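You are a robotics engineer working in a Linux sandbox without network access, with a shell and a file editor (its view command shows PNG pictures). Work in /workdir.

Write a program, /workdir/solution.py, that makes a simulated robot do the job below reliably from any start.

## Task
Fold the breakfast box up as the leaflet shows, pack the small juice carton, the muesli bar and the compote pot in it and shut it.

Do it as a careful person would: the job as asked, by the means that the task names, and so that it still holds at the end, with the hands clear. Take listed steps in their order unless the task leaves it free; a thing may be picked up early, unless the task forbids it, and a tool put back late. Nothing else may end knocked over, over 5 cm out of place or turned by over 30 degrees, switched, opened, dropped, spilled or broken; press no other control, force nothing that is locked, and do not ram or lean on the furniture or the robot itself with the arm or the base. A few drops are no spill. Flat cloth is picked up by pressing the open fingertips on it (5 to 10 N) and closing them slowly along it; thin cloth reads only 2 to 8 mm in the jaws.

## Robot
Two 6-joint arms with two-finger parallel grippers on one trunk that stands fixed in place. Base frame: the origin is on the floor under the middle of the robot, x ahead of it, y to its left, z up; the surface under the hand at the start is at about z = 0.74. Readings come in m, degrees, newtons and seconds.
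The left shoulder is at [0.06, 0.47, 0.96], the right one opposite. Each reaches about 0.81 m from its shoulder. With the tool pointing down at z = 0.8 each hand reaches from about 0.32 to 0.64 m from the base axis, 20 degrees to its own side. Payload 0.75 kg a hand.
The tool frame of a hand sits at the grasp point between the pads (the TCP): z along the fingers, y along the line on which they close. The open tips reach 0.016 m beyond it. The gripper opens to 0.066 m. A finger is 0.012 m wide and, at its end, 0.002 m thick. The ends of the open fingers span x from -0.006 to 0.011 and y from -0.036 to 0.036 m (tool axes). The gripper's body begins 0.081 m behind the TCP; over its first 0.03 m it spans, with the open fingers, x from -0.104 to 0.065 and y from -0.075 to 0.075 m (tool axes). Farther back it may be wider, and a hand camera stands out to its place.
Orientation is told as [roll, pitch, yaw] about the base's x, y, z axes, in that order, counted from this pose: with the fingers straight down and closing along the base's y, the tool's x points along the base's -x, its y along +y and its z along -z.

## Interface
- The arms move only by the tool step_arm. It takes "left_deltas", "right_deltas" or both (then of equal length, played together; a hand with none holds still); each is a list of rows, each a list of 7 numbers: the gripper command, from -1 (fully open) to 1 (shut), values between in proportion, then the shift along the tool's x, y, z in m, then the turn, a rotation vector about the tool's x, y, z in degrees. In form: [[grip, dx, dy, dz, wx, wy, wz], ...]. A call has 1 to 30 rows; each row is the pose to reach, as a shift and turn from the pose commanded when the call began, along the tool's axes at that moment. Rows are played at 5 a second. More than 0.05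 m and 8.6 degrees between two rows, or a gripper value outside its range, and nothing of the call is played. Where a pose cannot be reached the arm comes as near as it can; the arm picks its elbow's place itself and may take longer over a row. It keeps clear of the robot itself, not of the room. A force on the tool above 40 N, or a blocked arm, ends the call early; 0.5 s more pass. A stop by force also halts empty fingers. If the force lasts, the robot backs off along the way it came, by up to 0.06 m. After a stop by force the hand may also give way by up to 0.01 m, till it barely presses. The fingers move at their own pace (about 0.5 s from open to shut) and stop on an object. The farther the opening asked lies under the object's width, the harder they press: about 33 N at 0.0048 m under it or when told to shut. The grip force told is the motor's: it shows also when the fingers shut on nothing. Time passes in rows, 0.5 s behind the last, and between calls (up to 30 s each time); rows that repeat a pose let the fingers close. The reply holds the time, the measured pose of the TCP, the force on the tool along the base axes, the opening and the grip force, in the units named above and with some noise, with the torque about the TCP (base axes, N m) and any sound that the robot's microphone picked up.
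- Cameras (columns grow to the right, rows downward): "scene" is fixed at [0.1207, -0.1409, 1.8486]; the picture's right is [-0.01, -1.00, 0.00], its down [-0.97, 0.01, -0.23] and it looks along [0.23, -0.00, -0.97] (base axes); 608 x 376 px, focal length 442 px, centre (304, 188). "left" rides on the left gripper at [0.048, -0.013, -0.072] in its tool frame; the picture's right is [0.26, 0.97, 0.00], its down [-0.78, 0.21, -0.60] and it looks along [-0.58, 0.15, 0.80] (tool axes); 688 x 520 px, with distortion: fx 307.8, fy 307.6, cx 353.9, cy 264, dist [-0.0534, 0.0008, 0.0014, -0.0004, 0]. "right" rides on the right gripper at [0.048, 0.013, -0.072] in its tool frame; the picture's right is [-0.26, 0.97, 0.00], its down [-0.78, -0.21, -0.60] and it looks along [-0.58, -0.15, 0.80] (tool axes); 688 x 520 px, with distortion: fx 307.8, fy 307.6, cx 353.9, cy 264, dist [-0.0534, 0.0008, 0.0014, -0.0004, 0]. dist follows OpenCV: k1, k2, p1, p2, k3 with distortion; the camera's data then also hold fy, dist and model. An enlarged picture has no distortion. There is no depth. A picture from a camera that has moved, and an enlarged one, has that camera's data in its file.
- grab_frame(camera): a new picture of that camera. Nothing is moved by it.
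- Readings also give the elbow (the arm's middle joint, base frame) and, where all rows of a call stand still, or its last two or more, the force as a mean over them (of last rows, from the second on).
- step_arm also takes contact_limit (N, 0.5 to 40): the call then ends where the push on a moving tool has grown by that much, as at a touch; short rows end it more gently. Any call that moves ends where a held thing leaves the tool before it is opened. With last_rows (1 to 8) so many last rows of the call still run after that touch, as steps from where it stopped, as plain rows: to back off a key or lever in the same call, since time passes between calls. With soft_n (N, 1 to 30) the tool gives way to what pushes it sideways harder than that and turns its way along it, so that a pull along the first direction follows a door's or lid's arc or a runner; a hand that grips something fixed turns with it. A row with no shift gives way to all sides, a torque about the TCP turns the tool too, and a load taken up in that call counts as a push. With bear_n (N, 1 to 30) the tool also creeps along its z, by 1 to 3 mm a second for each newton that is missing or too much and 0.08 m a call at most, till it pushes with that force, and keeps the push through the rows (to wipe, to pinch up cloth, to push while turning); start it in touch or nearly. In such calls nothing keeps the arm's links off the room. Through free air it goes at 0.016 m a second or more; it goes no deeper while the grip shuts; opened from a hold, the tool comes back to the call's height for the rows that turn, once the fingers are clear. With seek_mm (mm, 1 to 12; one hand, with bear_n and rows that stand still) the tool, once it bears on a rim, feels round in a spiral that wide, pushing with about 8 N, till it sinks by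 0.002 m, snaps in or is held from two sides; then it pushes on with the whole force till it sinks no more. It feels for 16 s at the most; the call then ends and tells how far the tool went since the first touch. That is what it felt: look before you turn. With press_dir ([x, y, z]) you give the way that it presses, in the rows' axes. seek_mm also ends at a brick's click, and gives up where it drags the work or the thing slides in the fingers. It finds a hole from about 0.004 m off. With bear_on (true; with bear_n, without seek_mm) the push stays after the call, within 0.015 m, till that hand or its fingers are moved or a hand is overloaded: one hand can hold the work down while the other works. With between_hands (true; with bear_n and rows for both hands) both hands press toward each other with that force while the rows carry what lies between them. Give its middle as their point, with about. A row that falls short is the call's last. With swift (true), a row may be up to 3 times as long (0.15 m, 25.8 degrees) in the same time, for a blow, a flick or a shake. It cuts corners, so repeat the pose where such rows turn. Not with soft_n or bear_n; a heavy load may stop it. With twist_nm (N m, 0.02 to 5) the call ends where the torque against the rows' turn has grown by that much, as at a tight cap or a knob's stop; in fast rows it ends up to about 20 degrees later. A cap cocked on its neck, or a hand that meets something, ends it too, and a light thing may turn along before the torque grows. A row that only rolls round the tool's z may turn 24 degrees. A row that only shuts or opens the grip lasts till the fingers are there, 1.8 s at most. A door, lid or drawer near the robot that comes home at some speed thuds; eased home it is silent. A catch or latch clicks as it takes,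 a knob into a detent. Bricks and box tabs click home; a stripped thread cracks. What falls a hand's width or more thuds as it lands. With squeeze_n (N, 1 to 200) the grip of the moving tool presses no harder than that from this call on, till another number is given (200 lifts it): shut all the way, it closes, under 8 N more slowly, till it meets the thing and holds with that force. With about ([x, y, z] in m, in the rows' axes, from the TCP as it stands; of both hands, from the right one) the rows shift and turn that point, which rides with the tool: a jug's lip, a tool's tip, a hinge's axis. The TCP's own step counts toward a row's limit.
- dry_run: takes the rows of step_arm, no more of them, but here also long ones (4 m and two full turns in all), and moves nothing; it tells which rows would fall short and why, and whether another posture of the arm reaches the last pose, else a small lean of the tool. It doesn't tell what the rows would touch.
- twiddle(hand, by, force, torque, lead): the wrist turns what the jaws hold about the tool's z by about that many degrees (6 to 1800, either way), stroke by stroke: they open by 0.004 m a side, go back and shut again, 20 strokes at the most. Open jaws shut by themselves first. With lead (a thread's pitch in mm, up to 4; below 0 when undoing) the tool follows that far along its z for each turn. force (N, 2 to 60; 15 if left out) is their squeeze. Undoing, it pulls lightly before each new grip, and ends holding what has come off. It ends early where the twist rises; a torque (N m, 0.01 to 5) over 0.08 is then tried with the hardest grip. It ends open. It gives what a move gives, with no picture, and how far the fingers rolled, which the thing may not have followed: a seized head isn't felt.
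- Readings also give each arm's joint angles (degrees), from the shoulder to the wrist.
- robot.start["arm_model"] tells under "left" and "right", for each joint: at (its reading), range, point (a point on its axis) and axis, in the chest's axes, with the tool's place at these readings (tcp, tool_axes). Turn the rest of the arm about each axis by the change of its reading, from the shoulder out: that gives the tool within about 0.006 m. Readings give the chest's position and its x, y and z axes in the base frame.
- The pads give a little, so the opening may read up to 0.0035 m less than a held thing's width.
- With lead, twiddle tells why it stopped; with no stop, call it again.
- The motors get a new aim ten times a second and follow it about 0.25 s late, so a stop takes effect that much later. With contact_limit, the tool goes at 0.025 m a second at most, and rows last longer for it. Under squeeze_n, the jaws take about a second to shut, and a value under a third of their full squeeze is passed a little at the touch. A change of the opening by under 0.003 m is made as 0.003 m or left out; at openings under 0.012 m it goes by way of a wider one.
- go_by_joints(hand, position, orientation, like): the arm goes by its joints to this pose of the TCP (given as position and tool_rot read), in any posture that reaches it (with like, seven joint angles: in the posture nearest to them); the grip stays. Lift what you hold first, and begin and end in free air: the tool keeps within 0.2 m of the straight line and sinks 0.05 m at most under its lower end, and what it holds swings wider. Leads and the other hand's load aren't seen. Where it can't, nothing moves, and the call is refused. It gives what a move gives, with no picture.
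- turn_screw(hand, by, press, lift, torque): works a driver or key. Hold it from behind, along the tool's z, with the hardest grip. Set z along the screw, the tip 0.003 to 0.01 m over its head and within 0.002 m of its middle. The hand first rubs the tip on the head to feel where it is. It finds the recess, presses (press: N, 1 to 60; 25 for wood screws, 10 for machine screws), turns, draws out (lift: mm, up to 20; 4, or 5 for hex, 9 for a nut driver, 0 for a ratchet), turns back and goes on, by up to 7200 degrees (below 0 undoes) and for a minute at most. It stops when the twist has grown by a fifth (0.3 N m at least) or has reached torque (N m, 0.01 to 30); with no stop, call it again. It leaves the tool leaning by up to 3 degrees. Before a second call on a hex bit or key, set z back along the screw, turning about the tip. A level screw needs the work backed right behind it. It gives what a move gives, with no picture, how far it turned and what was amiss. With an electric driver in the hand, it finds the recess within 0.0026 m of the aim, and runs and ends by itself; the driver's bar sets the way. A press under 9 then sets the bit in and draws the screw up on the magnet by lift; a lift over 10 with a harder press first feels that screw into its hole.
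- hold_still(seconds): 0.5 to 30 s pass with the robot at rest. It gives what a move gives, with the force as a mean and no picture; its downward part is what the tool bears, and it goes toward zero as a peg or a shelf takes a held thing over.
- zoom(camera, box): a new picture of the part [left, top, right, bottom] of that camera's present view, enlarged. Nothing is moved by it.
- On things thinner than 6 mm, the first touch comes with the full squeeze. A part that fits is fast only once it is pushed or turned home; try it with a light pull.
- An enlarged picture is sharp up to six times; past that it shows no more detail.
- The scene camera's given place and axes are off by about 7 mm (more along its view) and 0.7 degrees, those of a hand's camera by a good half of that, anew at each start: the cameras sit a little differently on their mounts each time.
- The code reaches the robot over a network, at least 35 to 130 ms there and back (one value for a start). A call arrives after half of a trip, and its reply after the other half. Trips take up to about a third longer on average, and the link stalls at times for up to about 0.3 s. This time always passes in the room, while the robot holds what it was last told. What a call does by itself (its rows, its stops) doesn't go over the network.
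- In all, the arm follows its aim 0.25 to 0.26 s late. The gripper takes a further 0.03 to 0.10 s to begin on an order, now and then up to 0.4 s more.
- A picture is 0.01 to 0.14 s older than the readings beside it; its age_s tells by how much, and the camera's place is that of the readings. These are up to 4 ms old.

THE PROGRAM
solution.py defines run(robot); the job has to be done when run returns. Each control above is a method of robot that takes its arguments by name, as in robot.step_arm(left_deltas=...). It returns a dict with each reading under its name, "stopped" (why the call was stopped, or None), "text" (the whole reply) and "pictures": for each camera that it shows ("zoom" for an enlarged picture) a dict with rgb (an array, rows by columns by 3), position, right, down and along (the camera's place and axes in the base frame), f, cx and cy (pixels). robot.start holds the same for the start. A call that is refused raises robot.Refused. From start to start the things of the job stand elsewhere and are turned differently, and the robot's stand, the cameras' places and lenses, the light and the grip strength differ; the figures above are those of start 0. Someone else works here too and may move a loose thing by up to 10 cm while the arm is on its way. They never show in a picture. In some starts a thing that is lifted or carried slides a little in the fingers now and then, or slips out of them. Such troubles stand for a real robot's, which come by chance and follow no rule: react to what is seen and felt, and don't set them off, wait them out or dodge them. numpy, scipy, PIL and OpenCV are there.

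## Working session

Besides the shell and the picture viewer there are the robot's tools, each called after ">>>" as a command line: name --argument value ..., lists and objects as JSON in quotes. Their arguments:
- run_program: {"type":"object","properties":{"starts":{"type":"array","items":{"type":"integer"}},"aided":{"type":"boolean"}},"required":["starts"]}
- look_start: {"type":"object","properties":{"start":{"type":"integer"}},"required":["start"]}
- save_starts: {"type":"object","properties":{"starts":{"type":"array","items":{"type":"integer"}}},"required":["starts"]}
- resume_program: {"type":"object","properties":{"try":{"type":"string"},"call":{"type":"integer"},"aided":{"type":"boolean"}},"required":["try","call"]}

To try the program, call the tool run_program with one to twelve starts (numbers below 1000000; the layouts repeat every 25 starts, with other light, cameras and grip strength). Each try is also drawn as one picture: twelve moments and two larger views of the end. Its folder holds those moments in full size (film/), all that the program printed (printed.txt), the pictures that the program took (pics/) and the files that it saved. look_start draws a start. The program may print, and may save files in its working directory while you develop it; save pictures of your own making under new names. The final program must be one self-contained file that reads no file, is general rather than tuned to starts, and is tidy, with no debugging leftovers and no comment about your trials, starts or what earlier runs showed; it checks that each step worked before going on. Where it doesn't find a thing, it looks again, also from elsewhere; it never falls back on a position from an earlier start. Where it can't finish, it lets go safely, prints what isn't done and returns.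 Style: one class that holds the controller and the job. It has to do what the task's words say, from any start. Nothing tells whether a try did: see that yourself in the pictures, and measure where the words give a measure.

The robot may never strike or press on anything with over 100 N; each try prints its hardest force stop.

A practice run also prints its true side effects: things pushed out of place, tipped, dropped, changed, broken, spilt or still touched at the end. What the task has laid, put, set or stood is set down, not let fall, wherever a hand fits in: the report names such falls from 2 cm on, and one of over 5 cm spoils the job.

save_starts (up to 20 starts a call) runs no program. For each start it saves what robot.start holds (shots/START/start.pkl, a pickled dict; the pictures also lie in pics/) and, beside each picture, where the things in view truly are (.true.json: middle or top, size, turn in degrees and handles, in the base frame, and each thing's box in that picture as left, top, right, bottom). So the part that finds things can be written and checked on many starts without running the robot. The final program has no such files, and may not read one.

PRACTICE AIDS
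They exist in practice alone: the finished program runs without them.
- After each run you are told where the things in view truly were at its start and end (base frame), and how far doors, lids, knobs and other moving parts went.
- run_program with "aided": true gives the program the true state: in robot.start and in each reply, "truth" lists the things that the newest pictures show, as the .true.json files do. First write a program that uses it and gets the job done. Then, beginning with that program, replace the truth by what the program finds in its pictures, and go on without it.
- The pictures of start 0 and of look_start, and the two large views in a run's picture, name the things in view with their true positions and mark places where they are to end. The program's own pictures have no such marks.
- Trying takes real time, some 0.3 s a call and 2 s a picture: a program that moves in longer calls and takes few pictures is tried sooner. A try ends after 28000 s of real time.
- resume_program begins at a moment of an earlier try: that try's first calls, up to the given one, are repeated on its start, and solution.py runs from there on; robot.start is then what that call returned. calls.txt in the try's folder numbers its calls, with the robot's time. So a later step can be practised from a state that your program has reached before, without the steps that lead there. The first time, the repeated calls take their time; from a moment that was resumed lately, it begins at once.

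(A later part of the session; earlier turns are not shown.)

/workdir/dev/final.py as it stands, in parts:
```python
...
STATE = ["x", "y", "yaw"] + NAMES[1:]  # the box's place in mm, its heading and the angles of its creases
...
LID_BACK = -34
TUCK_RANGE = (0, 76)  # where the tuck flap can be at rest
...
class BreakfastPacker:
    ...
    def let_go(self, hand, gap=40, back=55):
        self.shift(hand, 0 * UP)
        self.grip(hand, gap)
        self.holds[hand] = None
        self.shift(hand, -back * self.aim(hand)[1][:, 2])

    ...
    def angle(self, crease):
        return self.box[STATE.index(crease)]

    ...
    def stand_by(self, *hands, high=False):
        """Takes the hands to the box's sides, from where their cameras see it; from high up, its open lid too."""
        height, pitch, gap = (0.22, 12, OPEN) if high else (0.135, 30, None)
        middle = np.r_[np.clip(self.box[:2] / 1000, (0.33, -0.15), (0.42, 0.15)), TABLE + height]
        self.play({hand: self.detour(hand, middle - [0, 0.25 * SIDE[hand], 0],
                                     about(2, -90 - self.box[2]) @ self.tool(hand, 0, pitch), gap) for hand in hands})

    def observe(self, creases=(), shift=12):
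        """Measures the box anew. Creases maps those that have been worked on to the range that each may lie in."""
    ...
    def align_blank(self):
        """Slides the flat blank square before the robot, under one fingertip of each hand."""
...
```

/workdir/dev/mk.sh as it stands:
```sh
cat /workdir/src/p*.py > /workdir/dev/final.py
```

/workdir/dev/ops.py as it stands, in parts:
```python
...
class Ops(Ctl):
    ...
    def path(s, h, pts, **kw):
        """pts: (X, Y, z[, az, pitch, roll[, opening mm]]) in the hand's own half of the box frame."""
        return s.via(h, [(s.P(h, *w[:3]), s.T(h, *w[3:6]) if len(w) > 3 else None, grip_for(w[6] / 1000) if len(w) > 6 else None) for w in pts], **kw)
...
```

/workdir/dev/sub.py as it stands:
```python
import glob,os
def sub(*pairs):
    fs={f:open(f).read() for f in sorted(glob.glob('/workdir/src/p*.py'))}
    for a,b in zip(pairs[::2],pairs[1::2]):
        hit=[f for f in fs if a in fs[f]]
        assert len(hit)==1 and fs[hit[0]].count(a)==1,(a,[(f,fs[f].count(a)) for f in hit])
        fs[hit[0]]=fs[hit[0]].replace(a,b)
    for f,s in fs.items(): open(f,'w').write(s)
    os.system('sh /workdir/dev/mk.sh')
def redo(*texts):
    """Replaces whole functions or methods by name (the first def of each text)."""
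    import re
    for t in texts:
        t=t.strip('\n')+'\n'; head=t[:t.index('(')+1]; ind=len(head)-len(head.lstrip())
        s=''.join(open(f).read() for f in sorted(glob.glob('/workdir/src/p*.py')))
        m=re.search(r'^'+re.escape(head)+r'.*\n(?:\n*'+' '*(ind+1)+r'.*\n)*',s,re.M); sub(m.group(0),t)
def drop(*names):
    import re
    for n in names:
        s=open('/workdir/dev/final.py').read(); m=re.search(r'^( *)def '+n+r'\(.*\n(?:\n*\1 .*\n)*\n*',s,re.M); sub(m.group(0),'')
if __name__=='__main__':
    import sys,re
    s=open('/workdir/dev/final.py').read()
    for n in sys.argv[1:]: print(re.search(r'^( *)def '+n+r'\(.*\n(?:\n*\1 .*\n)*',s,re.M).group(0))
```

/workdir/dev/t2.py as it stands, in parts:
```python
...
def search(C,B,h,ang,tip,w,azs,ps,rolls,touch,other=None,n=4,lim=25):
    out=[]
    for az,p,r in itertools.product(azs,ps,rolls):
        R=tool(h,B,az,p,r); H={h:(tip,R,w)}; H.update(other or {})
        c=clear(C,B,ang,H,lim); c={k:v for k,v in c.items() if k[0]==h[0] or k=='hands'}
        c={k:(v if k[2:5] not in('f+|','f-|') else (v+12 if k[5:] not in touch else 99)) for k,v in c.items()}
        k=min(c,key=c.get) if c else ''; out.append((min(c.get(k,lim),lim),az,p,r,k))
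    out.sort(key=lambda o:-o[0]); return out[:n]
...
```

```bash
cd /workdir && cat src/p4_job.py | sed -n 1,345p
```

```text
    # ------------------------------------------------------------------------------------------------ the goods

    def carries(self, hand):
        if self.reply[f"{hand}_grasp_force"] <= 3:
            self.wait(1)
        return self.width(hand) > 12 and self.reply[f"{hand}_grasp_force"] > 3

    def grasp_for(self, hand, name, article):
        """The most upright grasp across an article's width that is within reach and clear of other things."""
        radial, width = angle_of(*(article.place - shoulder(hand)[:2])), GOODS[name][1]
        yaws = ([(radial + swing, 0) for swing in range(-150, 151, 15)] if name == "pot" else
                [(article.yaw + flip + skew, skew) for flip in (0, 180) for skew in (0, -10, 10, -20, 20)])
        options = sorted((abs(tilt) + 3 * abs(lean) + 2 * abs(skew) + abs(wrap(yaw - radial)) / 12, yaw, tilt, lean)
                         for (yaw, skew), tilt, lean in product(yaws, range(-50, 51, 10), (0, -8, 8, -16, 16)))
        obstacles, grasps = self.obstacles(hand), []
        obstacles = obstacles[obstacles[:, 2] > TABLE + 0.005]
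        for _, yaw, tilt, lean in options:
            axes = about(2, yaw) @ about(0, lean) @ about(1, tilt) @ DOWNWARD
            height = max(GRASP_HEIGHT[name], 4 + np.abs(axes[2, :2]) @ [6, OPEN / 2])
            tip = np.r_[article.place + 0.01 * axes[:2, 2], TABLE + height / 1000]
            farther = tip + 0.008 * about(2, radial)[:, 0]
            if self.reaches(hand, (farther, axes, OPEN), (farther + 0.05 * UP, axes, OPEN), (tip, axes, OPEN)):
                narrow = min(width + 9, OPEN)
                rooms = [clearance(tip, axes, gap, obstacles) for gap in (width, narrow, OPEN)]
                if min(rooms) > 3:
                    return tip, axes, OPEN
                grasps += [(min(rooms), tip, axes, OPEN), (min(rooms[:2]) - 2, tip, axes, narrow)]
                if len(grasps) > 300:
                    break
        if not grasps:
            raise RuntimeError(f"the {name} is out of reach")
        return max(grasps, key=lambda grasp: min(grasp[0], 2))[1:]

    def pick_up(self, name):
        """Takes an article with the hand on its side, lifts it over the other goods and tells which hand that is."""
        if name not in self.goods and not self.look_around():
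            raise RuntimeError(f"the {name} is not in sight")
        hand = "left" if self.goods[name].place[1] > 0.02 else "right"
        article = self.goods.pop(name)
        tip, axes, gap = self.grasp_for(hand, name, article)
        for above in (130, 30, 30, 30):
            self.goods[name] = article
            back = (above + GOODS[name][2] - GRASP_HEIGHT[name]) / 1000
            self.go_to_look(hand, tip + back * axes[:, 2] / axes[2, 2], axes)
            del self.goods[name]
            seen = find_article(self.look(hand), name, article.place - 0.12, article.place + 0.12, 1.5)
            moved = np.linalg.norm(seen.place - article.place)
            if seen.score > 0.35:
                article = seen
                tip, axes, gap = self.grasp_for(hand, name, article)
            elif seen.score < 0.12 or moved > 0.02:
                raise RuntimeError(f"the {name} is not where it was seen")
            if above < 100 and moved < 0.008:
                break
        self.travel(hand, tip + (back - 0.015) * axes[:, 2] / axes[2, 2], axes, gap)
        self.settle(hand)
        self.move(hand, (tip, axes, gap), step=12)
        self.settle(hand)
        self.grip(hand, 0, squeeze=10)
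        self.wait(1)
        self.holds[hand], self.grasp = name, (self.pose(hand)[0], axes)
        for height in (0, 10, 46):
            self.move(hand, (tip + height / 1000 * UP, None, None), step=15)
            if not self.carries(hand):
                raise RuntimeError(f"the {name} is not in the hand")
        return hand

    def room_around(self, place, name):
        """How much room (m) the box, the other goods and the table's end leave around this place."""
        points = [box_points(self.box)] + [article_points(other, self.goods[other]) for other in self.goods.keys() - {name}]
        end = np.interp(place[0], *self.table_ends["left" if place[1] > 0 else "right"].T[:2])
        return min(np.linalg.norm(np.vstack(points)[:, :2] - place, axis=1).min(), 2 * (abs(end) - abs(place[1])))

    def park(self, hand):
        """Sets the carried article down beside the work place or, if no such place is in reach, where it was taken."""
        name, (tip, axes), level = self.holds[hand], self.aim(hand), self.grasp[0][2]
        places = sorted(np.multiply(PARKING, [1, -SIDE[hand]]), key=lambda place: -min(self.room_around(place, name), 0.07))
        heading = angle_of(axes[1, 1], -axes[0, 1])
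        swings = sorted((wrap(-heading), wrap(180 - heading)), key=abs) + [0, 45, -45, 90, -90]
        for place, swing in product([place for place in places if self.room_around(place, name) > 0.04], swings):
            turned, drawn_in = about(2, swing) @ axes, np.minimum(tip, [max(place[0], 0.5), 1, 2])
            rows = self.route(hand, (drawn_in, about(2, swing / 2) @ axes, None), (np.r_[place, tip[2]], turned, None))
            if self.reaches(hand, (np.r_[place, level], turned, OPEN), *rows):
                break
        else:
            place, rows = self.grasp[0][:2], self.detour(hand, self.grasp[0] + 0.05 * UP, self.grasp[1], None)
        self.trim[hand] = np.zeros(6)
        self.play({hand: rows})
        self.move(hand, (np.r_[place, level + 0.01], None, None), step=15)
        self.settle(hand)
        self.move(hand, (np.r_[place, level + 0.002], None, None), step=5)
        self.let_go(hand, OPEN, 80)
        self.goods[name] = SimpleNamespace(place=place, yaw=angle_of(*self.aim(hand)[1][:2, 1]) + 90)

    def in_the_way(self, name):
        """Whether an article lies where the box and the hands will need room, or too far off to be taken upright."""
        article = self.goods[name]
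        return (np.abs(article_points(name, article)[:, 1]).min() < WORK_ROOM or self.room_around(article.place, name) < 0.06
                or min(np.linalg.norm(article.place - shoulder(hand)[:2]) for hand in HANDS) > 0.55)

    def clear_goods(self):
        self.observe()
        if len(self.goods) < len(GOODS) and not self.look_around():
            return False
        for name in sorted(GOODS, key=lambda name: -abs(self.goods[name].place[1])):
            if self.in_the_way(name):
                self.park(self.pick_up(name))
        return self.tries > 1 or not any(map(self.in_the_way, GOODS))

    def offset_in_hand(self, hand):
        """How far (m) along the tool's x the carried article's middle lies."""
        name, view, (tip, tool), (taken, axes) = self.holds[hand], self.look(hand), self.pose(hand), self.grasp
        if not self.carries(hand):
            raise RuntimeError(f"the {name} has left the hand")
        view.place, view.axes = taken[2] * UP + axes @ tool.T @ (view.place - tip), axes @ tool.T @ view.axes
        article = find_article(view, name, (-0.03, -0.03), (0.03, 0.03), 1.5)
        offset = article.place @ axes[:2, 0]
        return offset if article.score > (0.35 if abs(offset) > 0.006 else 0.7) else 0

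    def pack(self, name):
        """Sets an article down in its place in the box, allowing for where it sits in the fingers."""
        x, y, z, lean = PACKED[name]
        hand = self.pick_up(name)
        self.observe()
        place, axes = self.spot("right", x, y, 0)[:2], self.tool(hand, 0, 90, lean=lean)
        axes = axes @ about(1, angle_of(-self.grasp[1][2, 2], self.grasp[1][2, 0]))
        self.move(hand, (np.r_[self.grasp[0][:2], TABLE + (z + 75) / 1000], None, None))
        self.travel(hand, self.spot(hand, 250, -30, z + 80), axes)
        self.move(hand, self.at("right", x, -30, z + 80), self.at("right", x, 0.7 * y, z + 70))
        x -= 1000 * self.offset_in_hand(hand) * axes[:, 0] @ self.vector("right", 1, 0, 0)
        self.move(hand, self.at("right", x, 0.8 * y, z + 55), self.at("right", x, y, z + 10), step=15)
        self.move(hand, self.at("right", x, y, z), step=5)
        self.grip(hand, min(GOODS[name][1] + 7, OPEN), squeeze=10)
        self.holds[hand] = None
        self.move(hand, self.at("right", x, 0.8 * y, z + 70), step=15)
        self.move(hand, self.at("right", x, -30, z + 90))
        article = find_article(self.look(hand), name, place - 0.06, place + 0.06, 1.5)
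        self.move(hand, self.at(hand, 230, -30, z + 90))
        self.stand_by(hand)
        if article.score < 0.3:
            return False
        self.goods[name] = article
        askew = name != "pot" and abs(sin(article.yaw - self.box[2])) > 0.14
        return np.abs(article.place - place).max() < 0.01 + 0.001 * self.tries and not askew

    # ------------------------------------------------------------------------------------------------ folding

    def depth(self):
        """How far ahead (mm) the table is free."""
        return 1000 * min((x for x, y, _ in self.leaflet if abs(y) < 0.12), default=0.55)

    def work_place(self):
        """Where the box is folded; once its walls stand, nearer, so that the lid can lean back."""
        if self.angle("right outer") > 80:
            return np.array([np.clip(self.depth() - 215, 325, 358), -20, -90])
        return np.array([np.clip(self.depth() - 190, 355, 390), 0, -90])

    def drag_rows(self, hand, target, points):
        """Rows for a closed fingertip that rides on one of these points of the flat blank to the target, or None."""
        places = np.linspace(self.box[:3], target, int(np.abs((target - self.box[:3]) / [10, 10, 3]).max()) + 2)
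        goods = np.vstack([article_points(*article) for article in self.goods.items()])
        for (x, y), azimuth, pitch in product(points, (20, 0, -20, 35, -45), (60, 50, 40, 75)):
            axes = about(2, -90 - self.box[2]) @ self.tool(hand, azimuth, pitch)
            point = [SIDE[hand] * x, y, 2.5 + 5.7 * cos(pitch)]
            rows = [((np.r_[place[:2], 1000 * TABLE] + about(2, place[2]) @ point) / 1000, axes, 0) for place in places]
            if (self.reaches(hand, *rows, (rows[0][0] - [0.008, 0, 0], axes, 0), (rows[-1][0] - [0.012, 0, 0], axes, 0))
                    and min(distance_to(*row, goods) for row in rows) > 12):
                return rows
        return None

    def align_blank(self):
        """Slides the flat blank square before the robot, under one fingertip of each hand."""
        low, high = np.array([257, -35, -96]), np.array([np.clip(self.depth() - 288, 272, 350), 15, -84])
        low[0] = max(low[0], high[0] - 60)
        target, leeway = (low + high) / 2, (high - low) / 2
        self.observe()
        if np.all(np.abs(self.box[:3] - target) < leeway):
            return True
        beyond = target + np.clip(target - self.box[:3], [-4, -4, -1], [4, 4, 1])
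        routes = {hand: self.drag_rows(hand, beyond, ((135, 30), (128, 88), (200, 10), (120, 180))) for hand in HANDS}
        if not all(routes.values()):
            hand = "left" if self.box[1] > 0 else "right"
            routes = {hand: self.drag_rows(hand, np.r_[330, 0, self.box[2]], ((0, 70),))}
            if not routes[hand]:
                raise RuntimeError("the flat box is out of reach")
        for hand, rows in routes.items():
            self.pin(hand, *rows[0][:2], 6)
        pushes = {hand: 2 * unit(rows[-1][0] - rows[0][0]) - 8 * UP for hand, rows in routes.items()}
        self.play(routes, pushes)
        for lift in (0, 0.04):
            self.play({hand: self.route(hand, (self.pose(hand)[0] + lift * UP, None, None), step=15) for hand in routes})
        self.box[:3], self.holds = target if len(routes) > 1 else (330, 0, self.box[2]), dict.fromkeys(HANDS)
        self.stand_by(*HANDS)
        self.observe(shift=30)
        return np.all(np.abs(self.box[:3] - target) < leeway)

    def pin(self, hand, tip, axes, force):
        """Holds the box down under the closed fingertips."""
        self.travel(hand, tip + 0.04 * UP, axes, 0)
        self.move(hand, (tip + 0.006 * UP, None, None), step=15)
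        self.settle(hand)
        self.press(hand, tip, force)
        self.holds[hand] = "box"

    def pry_ear(self, end):
        """Bends a flat ear up: one finger stands on its crease, the other closes against its edge, the hand tilts."""
        hand, outward = "right", self.vector("right", 1, 0, 0)
        hinge, middle = np.cross(outward, UP), self.spot(hand, 129.3, end * 82, 2.5)
        axes = turn(-(2, 1.3, 2.7)[self.tries % 3] * hinge) @ self.tool(hand, 0, 90, -90)
        self.travel(hand, middle + 0.03 * UP, axes, OPEN)
        self.move(hand, (middle + 0.005 * UP, None, None), step=12)
        self.settle(hand)
        self.press(hand, middle, 11)
        self.grip(hand, 50)
        tip, tool = self.pose(hand)
        pivot = tip - tool[:, 1] * np.sign(tool[:, 1] @ outward) * (self.width(hand) / 2 + 1) / 1000
        rows = [(pivot + turn(tilt * hinge) @ (tip - pivot), turn(tilt * hinge) @ axes, 50) for tilt in range(4, 41, 4)]
        self.play({hand: rows[:1] + [row for row in rows[1:] if self.reaches(hand, row)]}, {hand: -11 * UP})
        self.move(hand, (None, None, OPEN), (None, None, None))
        self.shift(hand, 4 * outward + 35 * UP)
        self.stand_by(hand)

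    def by_ear(self, wall, angle, ear=None, height=93):
        """The right hand's waypoint when it pinches this wall's ear and the wall is at this angle."""
        end, name = END[wall], f"right {wall} ear"
        bend, slant = (np.interp(angle, WALL_STROKE[:, 0], WALL_STROKE[:, k]) for k in (1, 2))
        fingers, across = -np.array([cos(slant), end * sin(slant), 0]), np.array([-sin(slant), end * cos(slant), 0])
        panel = self.on_panel("right", name, (angle, bend), 0, 0)[1]
        tip = self.on_panel("right", name, (angle, bend if ear is None else ear), 132, end * height)[0]
        return tip, panel @ np.c_[across, np.cross(fingers, across), fingers], None

    def take_ear(self, wall):
        """The left hand holds the floor down, the right one pinches the wall's ear."""
        end, angle = END[wall], self.angle(wall)
        if angle < 12:
            tip, axes, _ = self.by_ear(wall, 0)
            way = np.array([*(self.spot("right", x, end * 90, 5) for x in (168, 148)), tip - 0.014 * axes[:, 2], tip])
            way += self.vector("right", -0.008, 0, 0.009)
        else:
            tip, axes, _ = self.by_ear(wall, angle, self.angle(f"right {wall} ear"))
            way = [tip - 0.045 * axes[:, 2], tip]
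        self.travel("right", way[0] + 0.025 * UP, axes, 24)
        self.move("right", (way[0], None, None), step=12)
        self.settle("right")
        if angle < 70:
            upright = self.tool("left", 0, 60) if wall == "back" else self.tool("left", 10, 62, 90)
            self.pin("left", self.spot("left", 0, 5 * end, 2.5 + np.abs(upright[2, :2]) @ [5.7, 2]), upright, 12)
        self.move("right", *[(point, None, None) for point in way[1:]], step=10)
        self.grip("right", 0, squeeze=10)
        self.holds["right"] = "ear"

    def fold_wall(self, wall):
        """Folds a long wall by its ear far past upright, so that it springs back to upright."""
        end, ear = END[wall], f"right {wall} ear"
        self.stand_by(*HANDS)
        if self.tries:
            self.observe({wall: (0, 110), ear: (-30, 60)})
        if self.angle(wall) < 12 and self.angle(ear) < 9:
            self.pry_ear(end)
            self.observe({ear: (-2, 40)})
            if self.angle(ear) < 9:
                return False
        self.take_ear(wall)
        self.move("right", *[self.by_ear(wall, a) for a in (15, 30, 45, 60) if a > self.angle(wall)],
                  self.by_ear(wall, 80), step=10)
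        self.grip("right", 0)
        self.check_pinch("right")
        if self.holds["left"]:
            self.shift("left", 10 * UP)
            self.move("left", self.at("left", 40, -5, 70), self.at("left", 120, -15, 95))
            self.holds["left"] = None
        self.box[:3], self.box[STATE.index(wall)] = self.work_place(), 80
        self.move("right", self.by_ear(wall, 80), step=15)
        self.stand_by("left")
        self.move("right", *[self.by_ear(wall, a) for a in (95, 110, 125, 138, 148)], step=10)
        folded, pressed = self.by_ear(wall, 148), self.by_ear(wall, 156)
        way_back = [self.by_ear(wall, *stage) for stage in ((135, -17, 93), (120, -12, 91), (105, -10, 89), (91, -10, 87))]
        self.check_pinch("right")
        self.box[[STATE.index(ear), STATE.index(f"left {wall} ear")]] = -24, -6
        self.observe({wall: (130, 156)}, shift=30)
        axes = self.tool("left", -25 * end, 55 if wall == "back" else 68)

        def on_wall(angle, away):
            point, panel = self.on_panel("left", wall, (angle,), 80, end * 101, -away)
            return point - panel[:, 2] * (np.abs(panel[:, 2] @ axes[:, :2]) @ [0.0057, 0.002]), axes, 0

        self.travel("left", on_wall(145, 20)[0] + self.vector("left", 0.06, 0, 0.02), axes, 0)
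        self.move("left", on_wall(145, 20))
        self.move("left", on_wall(145, 1), step=10)
        self.play({"left": self.route("left", *[on_wall(154, 1)] * 7, step=4), "right": self.route("right", pressed, step=10)},
                  {"left": -17 * UP}, pressing=True)
        self.play({"left": self.route("left", on_wall(146, 1), on_wall(146, 20), step=10),
                   "right": self.route("right", folded, step=10)})
        self.move("left", self.at("left", 200, -10, 70))
        self.move("right", *way_back, step=10)
        self.let_go("right", 24)
        self.box[STATE.index(wall)] = 90
        self.stand_by(*HANDS)
        self.observe({wall: (40, 120), ear: (-35, 45)}, shift=20)
        return self.angle(wall) > 76

    def hold_front(self, hand):
        """Pinches the front wall from above and sets the box square on the work place."""
        if self.holds[hand] == "front":
            return
        if self.holds[OTHER[hand]]:
            self.let_go(OTHER[hand])
            self.stand_by(OTHER[hand])
            self.observe({"front": (60, 110)})
        y, axes = -58.5 - 42 * cos(self.angle("front")), self.tool(hand, 0, 62)
        self.travel(hand, *self.at(hand, 60, y, 80, axes, 40))
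        self.move(hand, self.at(hand, 40, y, 33), step=15)
        self.move(hand, self.at(hand, 40, -58.5, 33))
        self.grip(hand, 0)
        self.check_pinch(hand)
        self.holds[hand] = "front"
        self.box[:3], self.box[STATE.index("front")] = self.work_place(), 90
        self.move(hand, self.at(hand, 40, -58.5, 33, self.tool(hand, 0, 62)), step=8)
        self.press(hand, self.spot(hand, 40, -58.5, 32.5), 5)
        self.observe(shift=20)

    def fold_ear(self, hand, wall):
        """Sweeps an ear inward with the closed fingers, far enough that it springs back to a right angle."""
        ear, end = f"{hand} {wall} ear", END[wall]
        if self.tries:
            self.observe({wall: (45, 110), ear: (-30, 120)})
        self.hold_front(OTHER[hand])
        loose = wall == "back" and self.angle(f"{OTHER[hand]} outer") < 60
        first, leaning = self.angle(ear) - 22, self.angle(wall)

        def on_ear(angle, radius=None, returning=False):
            stand = np.interp(180 if returning else angle, [0, 40, 90, 150], [leaning, 88, 86, 67]) if loose else 89
            radius = radius or np.interp(angle, [45, 160], [42, 32])
            tip = self.on_panel(hand, ear, (stand, angle), 103.5 + radius, end * 86, -3)[0]
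            azimuth = np.interp(angle, [55, 90, 125, 160], [0, 5, 12, 22] if wall == "back" else [0, 0, 0, -6])
            return np.maximum(tip, [-1, -1, TABLE + 0.027]), self.tool(hand, azimuth, 41), 0

        self.travel(hand, *on_ear(min(first + 4, 30), 85))
        sweep = np.linspace(first, min(165 + 5 * self.tries, 178), 13)
        self.move(hand, *map(on_ear, sweep), step=12)
        self.wait(1.5 + 3 * self.tries)
        self.move(hand, *[on_ear(angle, None, True) for angle in range(145, 69, -15)], on_ear(30, 75, True), step=12)
        self.box[STATE.index(ear)] = 90
        self.stand_by(hand)
        self.observe({wall: (45, 110), ear: (0, 130)})
```

```bash
cd /workdir && cat src/p4_job.py | sed -n 345,690p
```

```text
        self.observe({wall: (45, 110), ear: (0, 130)})
        return self.angle(ear) > 81

    def erect_back(self, hand):
        """Pushes the back wall upright from behind, by the lid's wing, if it leans out."""
        self.hold_front(OTHER[hand])
        if self.angle("back") > 85:
            return True
        behind, ahead = 85 + 125 * cos(self.angle("back")), 52 - 9 * self.tries
        self.travel(hand, *self.at(hand, 200, behind, 120, self.tool(hand, 0, 20, 90), 0))
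        self.move(hand, self.at(hand, 120, behind, 120))
        self.move(hand, self.at(hand, 120, ahead, 125), step=15)
        self.move(hand, self.at(hand, 120, 90, 125), step=5)
        self.move(hand, self.at(hand, 200, 90, 125))
        self.stand_by(hand)
        self.observe({"back": (55, 110), "lid": (-20, 20)})
        return self.angle("back") > 83

    def fork(self, hand, x, y, z, pitch=42, lean=8, gap=40):
        """A waypoint with the fingers one over the other, given by the lower and outer fingertip."""
        axes = self.tool(hand, 0, pitch, -90) @ about(1, -lean)
        outward = axes[:, 1] * np.sign(axes[:, 1] @ self.vector(hand, 1, 0, -1))
        return self.spot(hand, x, y, z) - outward * gap / 2000, axes, gap

    def move_fork(self, hand, *stages, **options):
        self.move(hand, *[self.fork(hand, *stage) for stage in stages], **options)

    def raise_flap(self, hand):
        """The holding hand tips the box so that a finger gets under the side flap and lays it over the ears."""
        holder = OTHER[hand]
        self.travel(hand, *self.fork(hand, 262, -20, 40, 42, 0))
        self.move_fork(hand, (238, -20, 6, 42, 0), step=15)
        self.settle(hand)
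        (level, axes), edge = self.aim(holder), self.spot(holder, 105.7, 0, 0)
        tipping = turn(5 * np.cross(self.vector(hand, 1, 0, 0), UP))
        self.move(holder, (edge + tipping @ (self.pose(holder)[0] - edge) + 0.002 * UP, tipping @ axes, None), step=4)
        self.move_fork(hand, (210, -20, 6, 42, 0), (200, -20, 32, 42, 0, 64), step=10)
        self.move(holder, (level, axes, None), step=4)
        self.press(holder, level, 5)
        self.move_fork(hand, (182, -20, 55, 42, 0, 64), (155, -20, 74, 42, 3, 64), (120, -20, 84, 42, 6, 64),
                       (92, -20, 80, 42, 10, 64), (86, -20, 70, 42, 10, 64), (90, -20, 66, 42, 10), step=10)

    def iron_ridge(self, hand):
        """Breaks the crease on top of the outer wall with the back of a finger."""
        for depth in range(2, 8):
            self.move_fork(hand, (87 - depth, -20, 59 - 1.4 * depth, 42, 10), step=4, push=self.vector(hand, -1, 0, -4))
            if self.reply[f"{hand}_wrist_force"][2] > 16:
                break
        self.move_fork(hand, (90, -20, 68, 42, 10), (110, -20, 72, 42, 8, 10), step=10)

    def roll_side(self, hand):
        """One finger holds the outer wall upright while the other rolls the inner wall in."""
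        self.move_fork(hand, (185, -20, 66, 42, 8, 10), (180, -20, 38, 42, 8, 36), (140, -22, 38, 42, 8, 36),
                       (125, -22, 45, 42, 8, 36), (107, -24, 49, 42, 8, 36), step=12)
        self.move_fork(hand, (107.5, -26, 47, 50, 11, 36), (108, -28, 44, 66, 14, 35), (108, -26, 41, 78, 16, 32),
                       (108, -22, 36, 90, 18, 28), (108, -14, 21, 90, 21, 22), step=7)

    def lock_side(self, hand):
        """Pinches the double wall and draws it down until both its tabs have clicked into the floor."""
        tip, axes, _ = self.fork(hand, 106.5, -12, 21, 90, 21, 6)
        for _ in range(2):
            self.move(hand, *[(tip, axes, 0)] * 5, squeeze_n=200)
            for squeeze, depth in ((14, 0.005), (7, 0.009), (3, 0.013)):
                if self.clicks < 2:
                    self.press(hand, tip - depth * UP, 0.7 * squeeze, step=2, squeeze_n=squeeze)
            self.shift(hand, UP)
            self.grip(hand, 26, squeeze=14)
            if self.clicks >= 2:
                break
            self.move(hand, (tip + 0.008 * UP, None, None))
        self.move_fork(hand, (114, -30, 80, 90, 21, 26), (200, -40, 110, 90, 21, 26), squeeze_n=200)

    def fold_side(self, hand):
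        outer, ridge, inner = (f"{hand} {part}" for part in ("outer", "ridge", "inner"))
        if self.tries:
            self.observe({outer: (0, 100), ridge: (0, 110), inner: (0, 120)})
        if self.angle(outer) < 85:
            self.clicks = 0
            self.hold_front(OTHER[hand])
            self.raise_flap(hand)
            self.iron_ridge(hand)
            self.roll_side(hand)
            self.lock_side(hand)
        elif self.clicks < 2:
            self.travel(hand, *self.fork(hand, 125, -30, 85, 90, 21, 56))
            self.move_fork(hand, (120, -14, 24, 90, 21, 56), (108, -14, 21, 90, 21, 22), step=12)
            self.lock_side(hand)
        self.box[[STATE.index(crease) for crease in (outer, ridge, inner)]] = 90
        self.stand_by(hand)
        if self.clicks < 2 - self.tries // 2:
            return False
        self.observe({"back": (70, 105)} if self.clicks >= 2 else {"back": (70, 105), outer: (40, 100)})
        return self.angle(outer) >= 85

    def by_lid(self, hand, lid, x, up, ahead, gap, pitch=28, lean=1.0):
        """A waypoint given by the front fingertip: up from the lid's hinge and ahead of the lid, at this angle."""
        swing, axes = about(2, self.box[2]) @ about(0, lid), self.tool(hand, 0, pitch, lean=lid * lean)
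        rear = axes[:, 1] * np.sign(axes[:, 1] @ swing[:, 1])
        return self.spot(hand, 0, 58.5, 59) + (swing @ [SIDE[hand] * x, -ahead, up] + rear * gap / 2) / 1000, axes, gap

    def hold_lid(self):
        """The left hand pinches the lid and bends it back, out of the way of the packing."""
        hand = "left"
        self.hold_front("right")
        lid = self.angle("back") + self.angle("lid") - 90
        self.travel(hand, *self.by_lid(hand, lid, 175, 80, 25, 50))
        self.move(hand, self.by_lid(hand, lid, 72, 45, 25, 50), step=15)
        self.grip(hand, 0)
        self.check_pinch(hand)
        self.holds[hand] = "lid"
        for stages in (np.linspace(lid, -68, 5), (-60, -45, LID_BACK)):
            self.move(hand, *[self.by_lid(hand, angle, 72, 45, 0, 0) for angle in stages], step=12)
            self.wait(2)
        self.box[STATE.index("lid")] = LID_BACK
        self.let_go("right")
        self.observe_held_lid()

    def observe_held_lid(self):
        self.stand_by("right", high=True)
        self.observe({"lid": (LID_BACK - 10, LID_BACK + 12), "tuck": TUCK_RANGE}, shift=20)

    def bend_tuck(self):
        """Bends the tuck flap so that it still springs outward; that is what keeps the lid shut."""
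        hand = "right"

        def on_tuck(angle):
            return self.by_lid(hand, LID_BACK, 28, 114.6 + 42 * cos(angle), 42 * sin(angle), 0, 45,
                               np.interp(angle, [0, 50], [0.8, 0]))

        sweep = [on_tuck(angle) for angle in np.linspace(self.angle("tuck") - 35, 127 + 7 * self.tries, 10)]
        self.travel(hand, sweep[0][0] + self.vector(hand, 0.1, 0, 0.02), *sweep[0][1:])
        self.move(hand, *sweep, step=12)
        self.move(hand, *map(on_tuck, (80, 60, 40, 20)), step=8)
        self.shift(hand, self.vector(hand, 150, 0, 0))
        self.box[STATE.index("tuck")] = 60
        self.observe_held_lid()

    def bend_wings(self):
        """Each hand folds its wing flat on the lid; they let go one after the other, so that the box stays."""
        for hand in ("right", "left"):
            def on_wing(angle, radius=38, gap=OPEN):
                return self.by_lid(hand, LID_BACK, 98 + radius * cos(angle), 59, radius * sin(angle), gap)

            if self.holds[hand]:
                self.grip(hand, 30)
                self.move(hand, self.by_lid(hand, LID_BACK, 168, 59, 15, 30), on_wing(-15, 70))
            else:
                self.travel(hand, *on_wing(-15, 70))
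            sweep = [on_wing(angle, 38, min(OPEN, 170 - angle)) for angle in np.linspace(-12, 130, 9)]
            self.play({hand: self.route(hand, on_wing(-28)) + sweep + [on_wing(145, 36, 26), on_wing(160, 35, 14),
                                                                       on_wing(176, 34, 0)]}, squeeze_n=200)
            self.holds[hand] = "wing"
        for hand in ("right", "left"):
            self.move(hand, *[self.by_lid(hand, LID_BACK, x, 59, ahead, gap)
                              for x, ahead, gap in ((68, 12, 14), (76, 24, 27), (112, 24, 27))], step=8)
            self.move(hand, self.by_lid(hand, LID_BACK, 185, 59, 24, 27))
            self.box[STATE.index(f"{hand} wing")], self.holds[hand] = 95, None
            if hand == "right":
                self.pin(hand, self.spot(hand, 88, -32, 60), self.tool(hand, 10, 41), 8)
        self.let_go("right", 0)

    def bend_flaps(self):
        creases = {"lid": (-60, 20), "tuck": TUCK_RANGE, "left wing": (0, 112), "right wing": (0, 112)}
        if self.tries:
            self.stand_by(*HANDS, high=True)
            self.observe(creases)
        self.hold_lid()
        for _ in range(2):
            if self.angle("tuck") < 50:
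                self.bend_tuck()
        self.bend_wings()
        self.stand_by(*HANDS, high=True)
        self.observe(creases, shift=30)
        return self.angle("tuck") > 45 - 5 * self.tries and min(self.angle("left wing"), self.angle("right wing")) > 86

    def place_box(self, place=None):
        """Takes the open box by its front wall to the work place, or to this one, unless it is there."""
        hand, leeway, place = "right", [8, 12, 5], self.work_place() if place is None else place
        if np.all(np.abs(self.box[:3] - place) < leeway):
            return True
        self.travel(hand, *self.at(hand, 25, -58.5, 85, self.tool(hand, 0, 62), 22))
        self.move(hand, self.at(hand, 5, -58.5, 44), step=15)
        self.grip(hand, 0)
        self.check_pinch(hand)
        self.box[:3] = place
        self.move(hand, self.at(hand, 5, -58.5, 44, self.tool(hand, 0, 62)), step=8)
        self.let_go(hand, 20)
        self.stand_by(hand)
        self.observe(shift=30)
        return np.all(np.abs(self.box[:3] - place) < leeway)

    def square_wings(self):
        """Presses the wings outward to a right angle, so that they will pass beside the goods."""
        hand, axes = "right", self.tool("right", 86, 38)
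        creases = {"lid": (-60, 10), "left wing": (60, 112), "right wing": (60, 112)}
        if self.tries:
            self.stand_by(*HANDS, high=True)
            self.observe(creases)
        for side in HANDS:
            if self.angle(f"{side} wing") > 96:
                beside, against = (self.on_panel(side, f"{side} wing", (90, self.angle("lid"), angle), 138, 180, 6)[0]
                                   for angle in (122, 92 - 2 * self.tries))
                self.travel(hand, beside - 0.09 * axes[:, 2], axes, 0)
                self.move(hand, (beside, None, None), step=15)
                self.settle(hand)
                self.move(hand, (against, None, None), step=4)
                self.move(hand, (beside, None, None), (beside - 0.09 * axes[:, 2], None, None), step=15)
        self.stand_by(*HANDS, high=True)
        self.observe(creases)
        return max(self.angle("left wing"), self.angle("right wing")) < 99 + 2 * self.tries

    def on_lid(self, lid, x, up, axes=None):
        return self.on_panel("left", "lid", (90, lid), x, 116.5 + up, -5)[0], axes, 0

    def lower_lid(self):
        """The left hand pushes the lid forward from behind, so far that it stays half shut."""
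        lid, flat, steep = self.angle("lid"), self.tool("left", -8, 25, lean=-20), self.tool("left", -25, 45)
        self.travel("left", *self.on_lid(lid - 18, 190, 100, flat if lid < 5 else steep))
        self.move("left", self.on_lid(lid - 20, 60, 100))
        stages = [(angle, np.interp(angle - lid, [0, 40], [50, 5]), 102, flat if angle < 0 else steep)
                  for angle in np.linspace(lid, 55, 6)]
        self.move("left", *[self.on_lid(*stage) for stage in stages[:3]], step=12)
        self.move("left", *[self.on_lid(*stage) for stage in stages[3:]], step=12)
        self.move("left", *[self.on_lid(angle, 5, 102) for angle in (66, 76, 76, 76)], step=10)
        self.move("left", self.on_lid(60, 5, 102), self.on_lid(40, 5, 102), self.on_lid(15, 5, 102), step=10)
        self.observe({"lid": (10, 70)}, shift=30)

    def by_rear_tip(self, point, lean, gap):
        axes = self.tool("right", 0, 86, 180, lean)
        return point - gap / 2000 * self.vector("right", 0, cos(lean), sin(lean)), axes, gap

    def across_corner(self, lid, tuck, spread=0):
        """The right hand's waypoint with one fingertip on the lid and one on the tuck flap, equally far from their crease."""
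        point = self.on_panel("right", "lid", (90, lid), 0, 231.1 - CORNER_GRIP, CARD / 2)[0]
        return self.by_rear_tip(point, lid + tuck / 2 - 90, min(2 * CORNER_GRIP * cos(tuck / 2) + 1 + spread, OPEN))

    def over_lid(self, lid, lean):
        return self.by_rear_tip(self.on_panel("right", "lid", (90, lid), 0, 231.1 - CORNER_GRIP, CARD)[0], lean, OPEN)

    def tuck_in(self):
        """The left hand backs the box. The right one pinches across the lid's front corner, which bends the tuck flap
        in, and takes it down behind the front wall."""
        self.travel("left", *self.at("left", -10, 85, 55, self.tool("left", -28, 35), 0))
        self.move("left", self.at("left", 12, 68, 38))
        self.settle("left")
        self.move("left", self.at("left", 12, 59, 38), step=5)
        self.holds["left"] = "box"
        self.observe({"lid": (10, 70), "tuck": TUCK_RANGE})
        hand, lid, tuck, bent = "right", self.angle("lid"), self.angle("tuck"), 116 + 2 * self.tries
        (tip, axes, gap), inward = self.across_corner(lid, tuck), self.vector(hand, 0, 2.5 + 0.5 * self.tries, 0)
        self.travel(hand, tip - 0.035 * axes[:, 2], axes, gap)
        self.move(hand, (tip, None, None), self.across_corner(max(lid + 2, 52), tuck), step=8)
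        self.play({hand: [self.across_corner(55, angle) for angle in np.linspace(tuck, bent, 9)],
                   "left": self.route("left", (None, None, None))}, {hand: inward, "left": -0.4 * inward})
        self.move(hand, self.across_corner(62, bent), self.across_corner(70, 112), step=6, push=inward)
        self.move(hand, *[self.across_corner(70, 112 - spread, spread) for spread in (5, 10, 15, 20)], self.over_lid(72, 10))
        self.move("left", self.at("left", -10, 85, 55))
        self.box[STATE.index("lid")], self.holds["left"] = 70, None

    def press_lid(self):
        """Presses the lid home under one fingertip, unless something is in its way."""
        hand = "right"
        for lid in (80, 85, 89):
            if lid > self.angle("lid"):
                self.move(hand, self.over_lid(lid, 0), step=6)
                if self.pose(hand)[0][2] > self.aim(hand)[0][2] + 0.007:
                    break
        else:
            self.press(hand, self.over_lid(91, 0)[0], 4)
        self.shift(hand, 70 * UP, step=15)

    def shut(self):
        self.stand_by(*HANDS, high=True)
        self.observe({"lid": (-60, 95)})
        if self.angle("lid") < 25:
            self.place_box(SHUTTING_PLACE)
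            self.stand_by("right", high=True)
            self.lower_lid()
        if self.angle("lid") < 66:
            self.tuck_in()
        else:
            self.travel("right", *self.over_lid(self.angle("lid") - 15, 0))
        self.press_lid()
        self.box[STATE.index("tuck")] = 89
        self.stand_by(*HANDS)
        self.observe({"lid": (20, 95)})
        return self.angle("lid") > 85 - min(self.tries, 2)

    # ------------------------------------------------------------------------------------------------ the order of work

    def attempt(self, step, *arguments):
        """Repeats a step until its own check says that it has worked."""
        for self.tries in range(6):
            try:
                if step(*arguments):
                    return True
            except (RuntimeError, self.robot.Refused) as trouble:
                print(f"Trouble: {trouble}")
                self.withdraw()
        return False

    def steps(self):
        yield "find the flat box", self.calibrate
        yield "find the table's ends", self.find_table
        yield "find the goods", self.look_around
        yield "move the goods aside", self.clear_goods
        yield "lay the flat box straight", self.align_blank
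        for wall in END:
            yield f"fold up the {wall} wall", self.fold_wall, wall
        for hand in HANDS:
            for wall in END:
                yield f"fold in the {hand} {wall} ear", self.fold_ear, hand, wall
            yield "set the back wall upright", self.erect_back, hand
            yield f"roll in and lock the {hand} wall", self.fold_side, hand
        yield "bend the lid's flaps", self.bend_flaps
        yield "set the box straight", self.place_box
        for name in GOODS:
            yield f"pack the {name}", self.pack, name
        yield "square the wings", self.square_wings
        yield "shut the lid", self.shut

    def work(self):
        steps = list(self.steps())
        while steps and self.attempt(*steps[0][1:]):
            steps.pop(0)
        try:
            if steps:
                self.withdraw()
            self.rest(*HANDS)
        except (RuntimeError, self.robot.Refused) as trouble:
            print(f"Trouble: {trouble}")
        print("Not done: " + ", ".join(step[0] for step in steps) if steps else "The box is folded, packed and shut.")


def run(robot):
    BreakfastPacker(robot).work()
```

```bash
cd /workdir/dev && cat > /tmp/e.py <<'EOF'
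from sub import *
sub('''        self.let_go("right")
        self.observe_held_lid()

    def observe_held_lid(self):
        self.stand_by("right", high=True)
        self.observe({"lid": (LID_BACK - 10, LID_BACK + 12), "tuck": TUCK_RANGE}, shift=20)
''','''        self.let_go("right")
        self.stand_by("right")
''',
'''        self.box[STATE.index("tuck")] = 60
        self.observe_held_lid()
''','''        self.box[STATE.index("tuck")] = 60
        self.stand_by(hand, high=True)
        self.observe({"lid": (LID_BACK - 10, LID_BACK + 12), "tuck": TUCK_RANGE}, shift=20)
''',
'''            self.observe({wall: (0, 110), ear: (-30, 60)})
        if self.angle(wall) < 12 and self.angle(ear) < 9:
''','''            self.observe({wall: (0, 110), ear: (-30, 60)})
            if self.angle("back") < 12:
                self.align_blank()
        if self.angle(wall) < 12 and self.angle(ear) < 9:
''')
EOF
PYTHONPATH=. python /tmp/e.py; ls final_0*.py; diff <(python - <<'EOF'
import re
s=open('/workdir/dev/final_079.py').read() if __import__('os').path.exists('/workdir/dev/final_079.py') else ''
for n in ('hold_lid','bend_tuck'):
    m=re.search(r'^( *)def '+n+r'\(.*\n(?:\n*\1 .*\n)*',s,re.M)
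    print(m.group(0) if m else None)
EOF
) <(python sub.py hold_lid bend_tuck); awk 'length>120{print FILENAME": "FNR": "length}' ../src/*.py; python -m pyflakes final.py 2>&1 | head
```

```text
final_073.py
final_078.py
final_079.py
final_080.py
17d16
<         self.observe({"lid": (-60, 10)})
24c23
<             return self.by_lid(hand, LID_BACK, 40, 114.6 + 42 * cos(angle), 42 * sin(angle), 0, 45,
---
>             return self.by_lid(hand, LID_BACK, 28, 114.6 + 42 * cos(angle), 42 * sin(angle), 0, 45,
32a32,33
>         self.stand_by(hand, high=True)
>         self.observe({"lid": (LID_BACK - 10, LID_BACK + 12), "tuck": TUCK_RANGE}, shift=20)
../src/p1_geometry.py: 293: 123
../src/p1_geometry.py: 294: 121
../src/p2_vision.py: 10: 123
../src/p2_vision.py: 105: 123
../src/p2_vision.py: 222: 121
../src/p2_vision.py: 246: 121
../src/p2_vision.py: 293: 128
../src/p2_vision.py: 298: 121
../src/p3_control.py: 12: 122
../src/p3_control.py: 99: 124
../src/p3_control.py: 104: 121
../src/p3_control.py: 151: 122
../src/p3_control.py: 235: 121
../src/p3_control.py: 369: 121
../src/p3_control.py: 444: 121
../src/p4_job.py: 70: 124
../src/p4_job.py: 77: 124
../src/p4_job.py: 98: 125
../src/p4_job.py: 191: 121
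../src/p4_job.py: 279: 123
../src/p4_job.py: 292: 127
../src/p4_job.py: 576: 126
../src/p4_job.py: 599: 125
python3.13: No module named pyflakes
```

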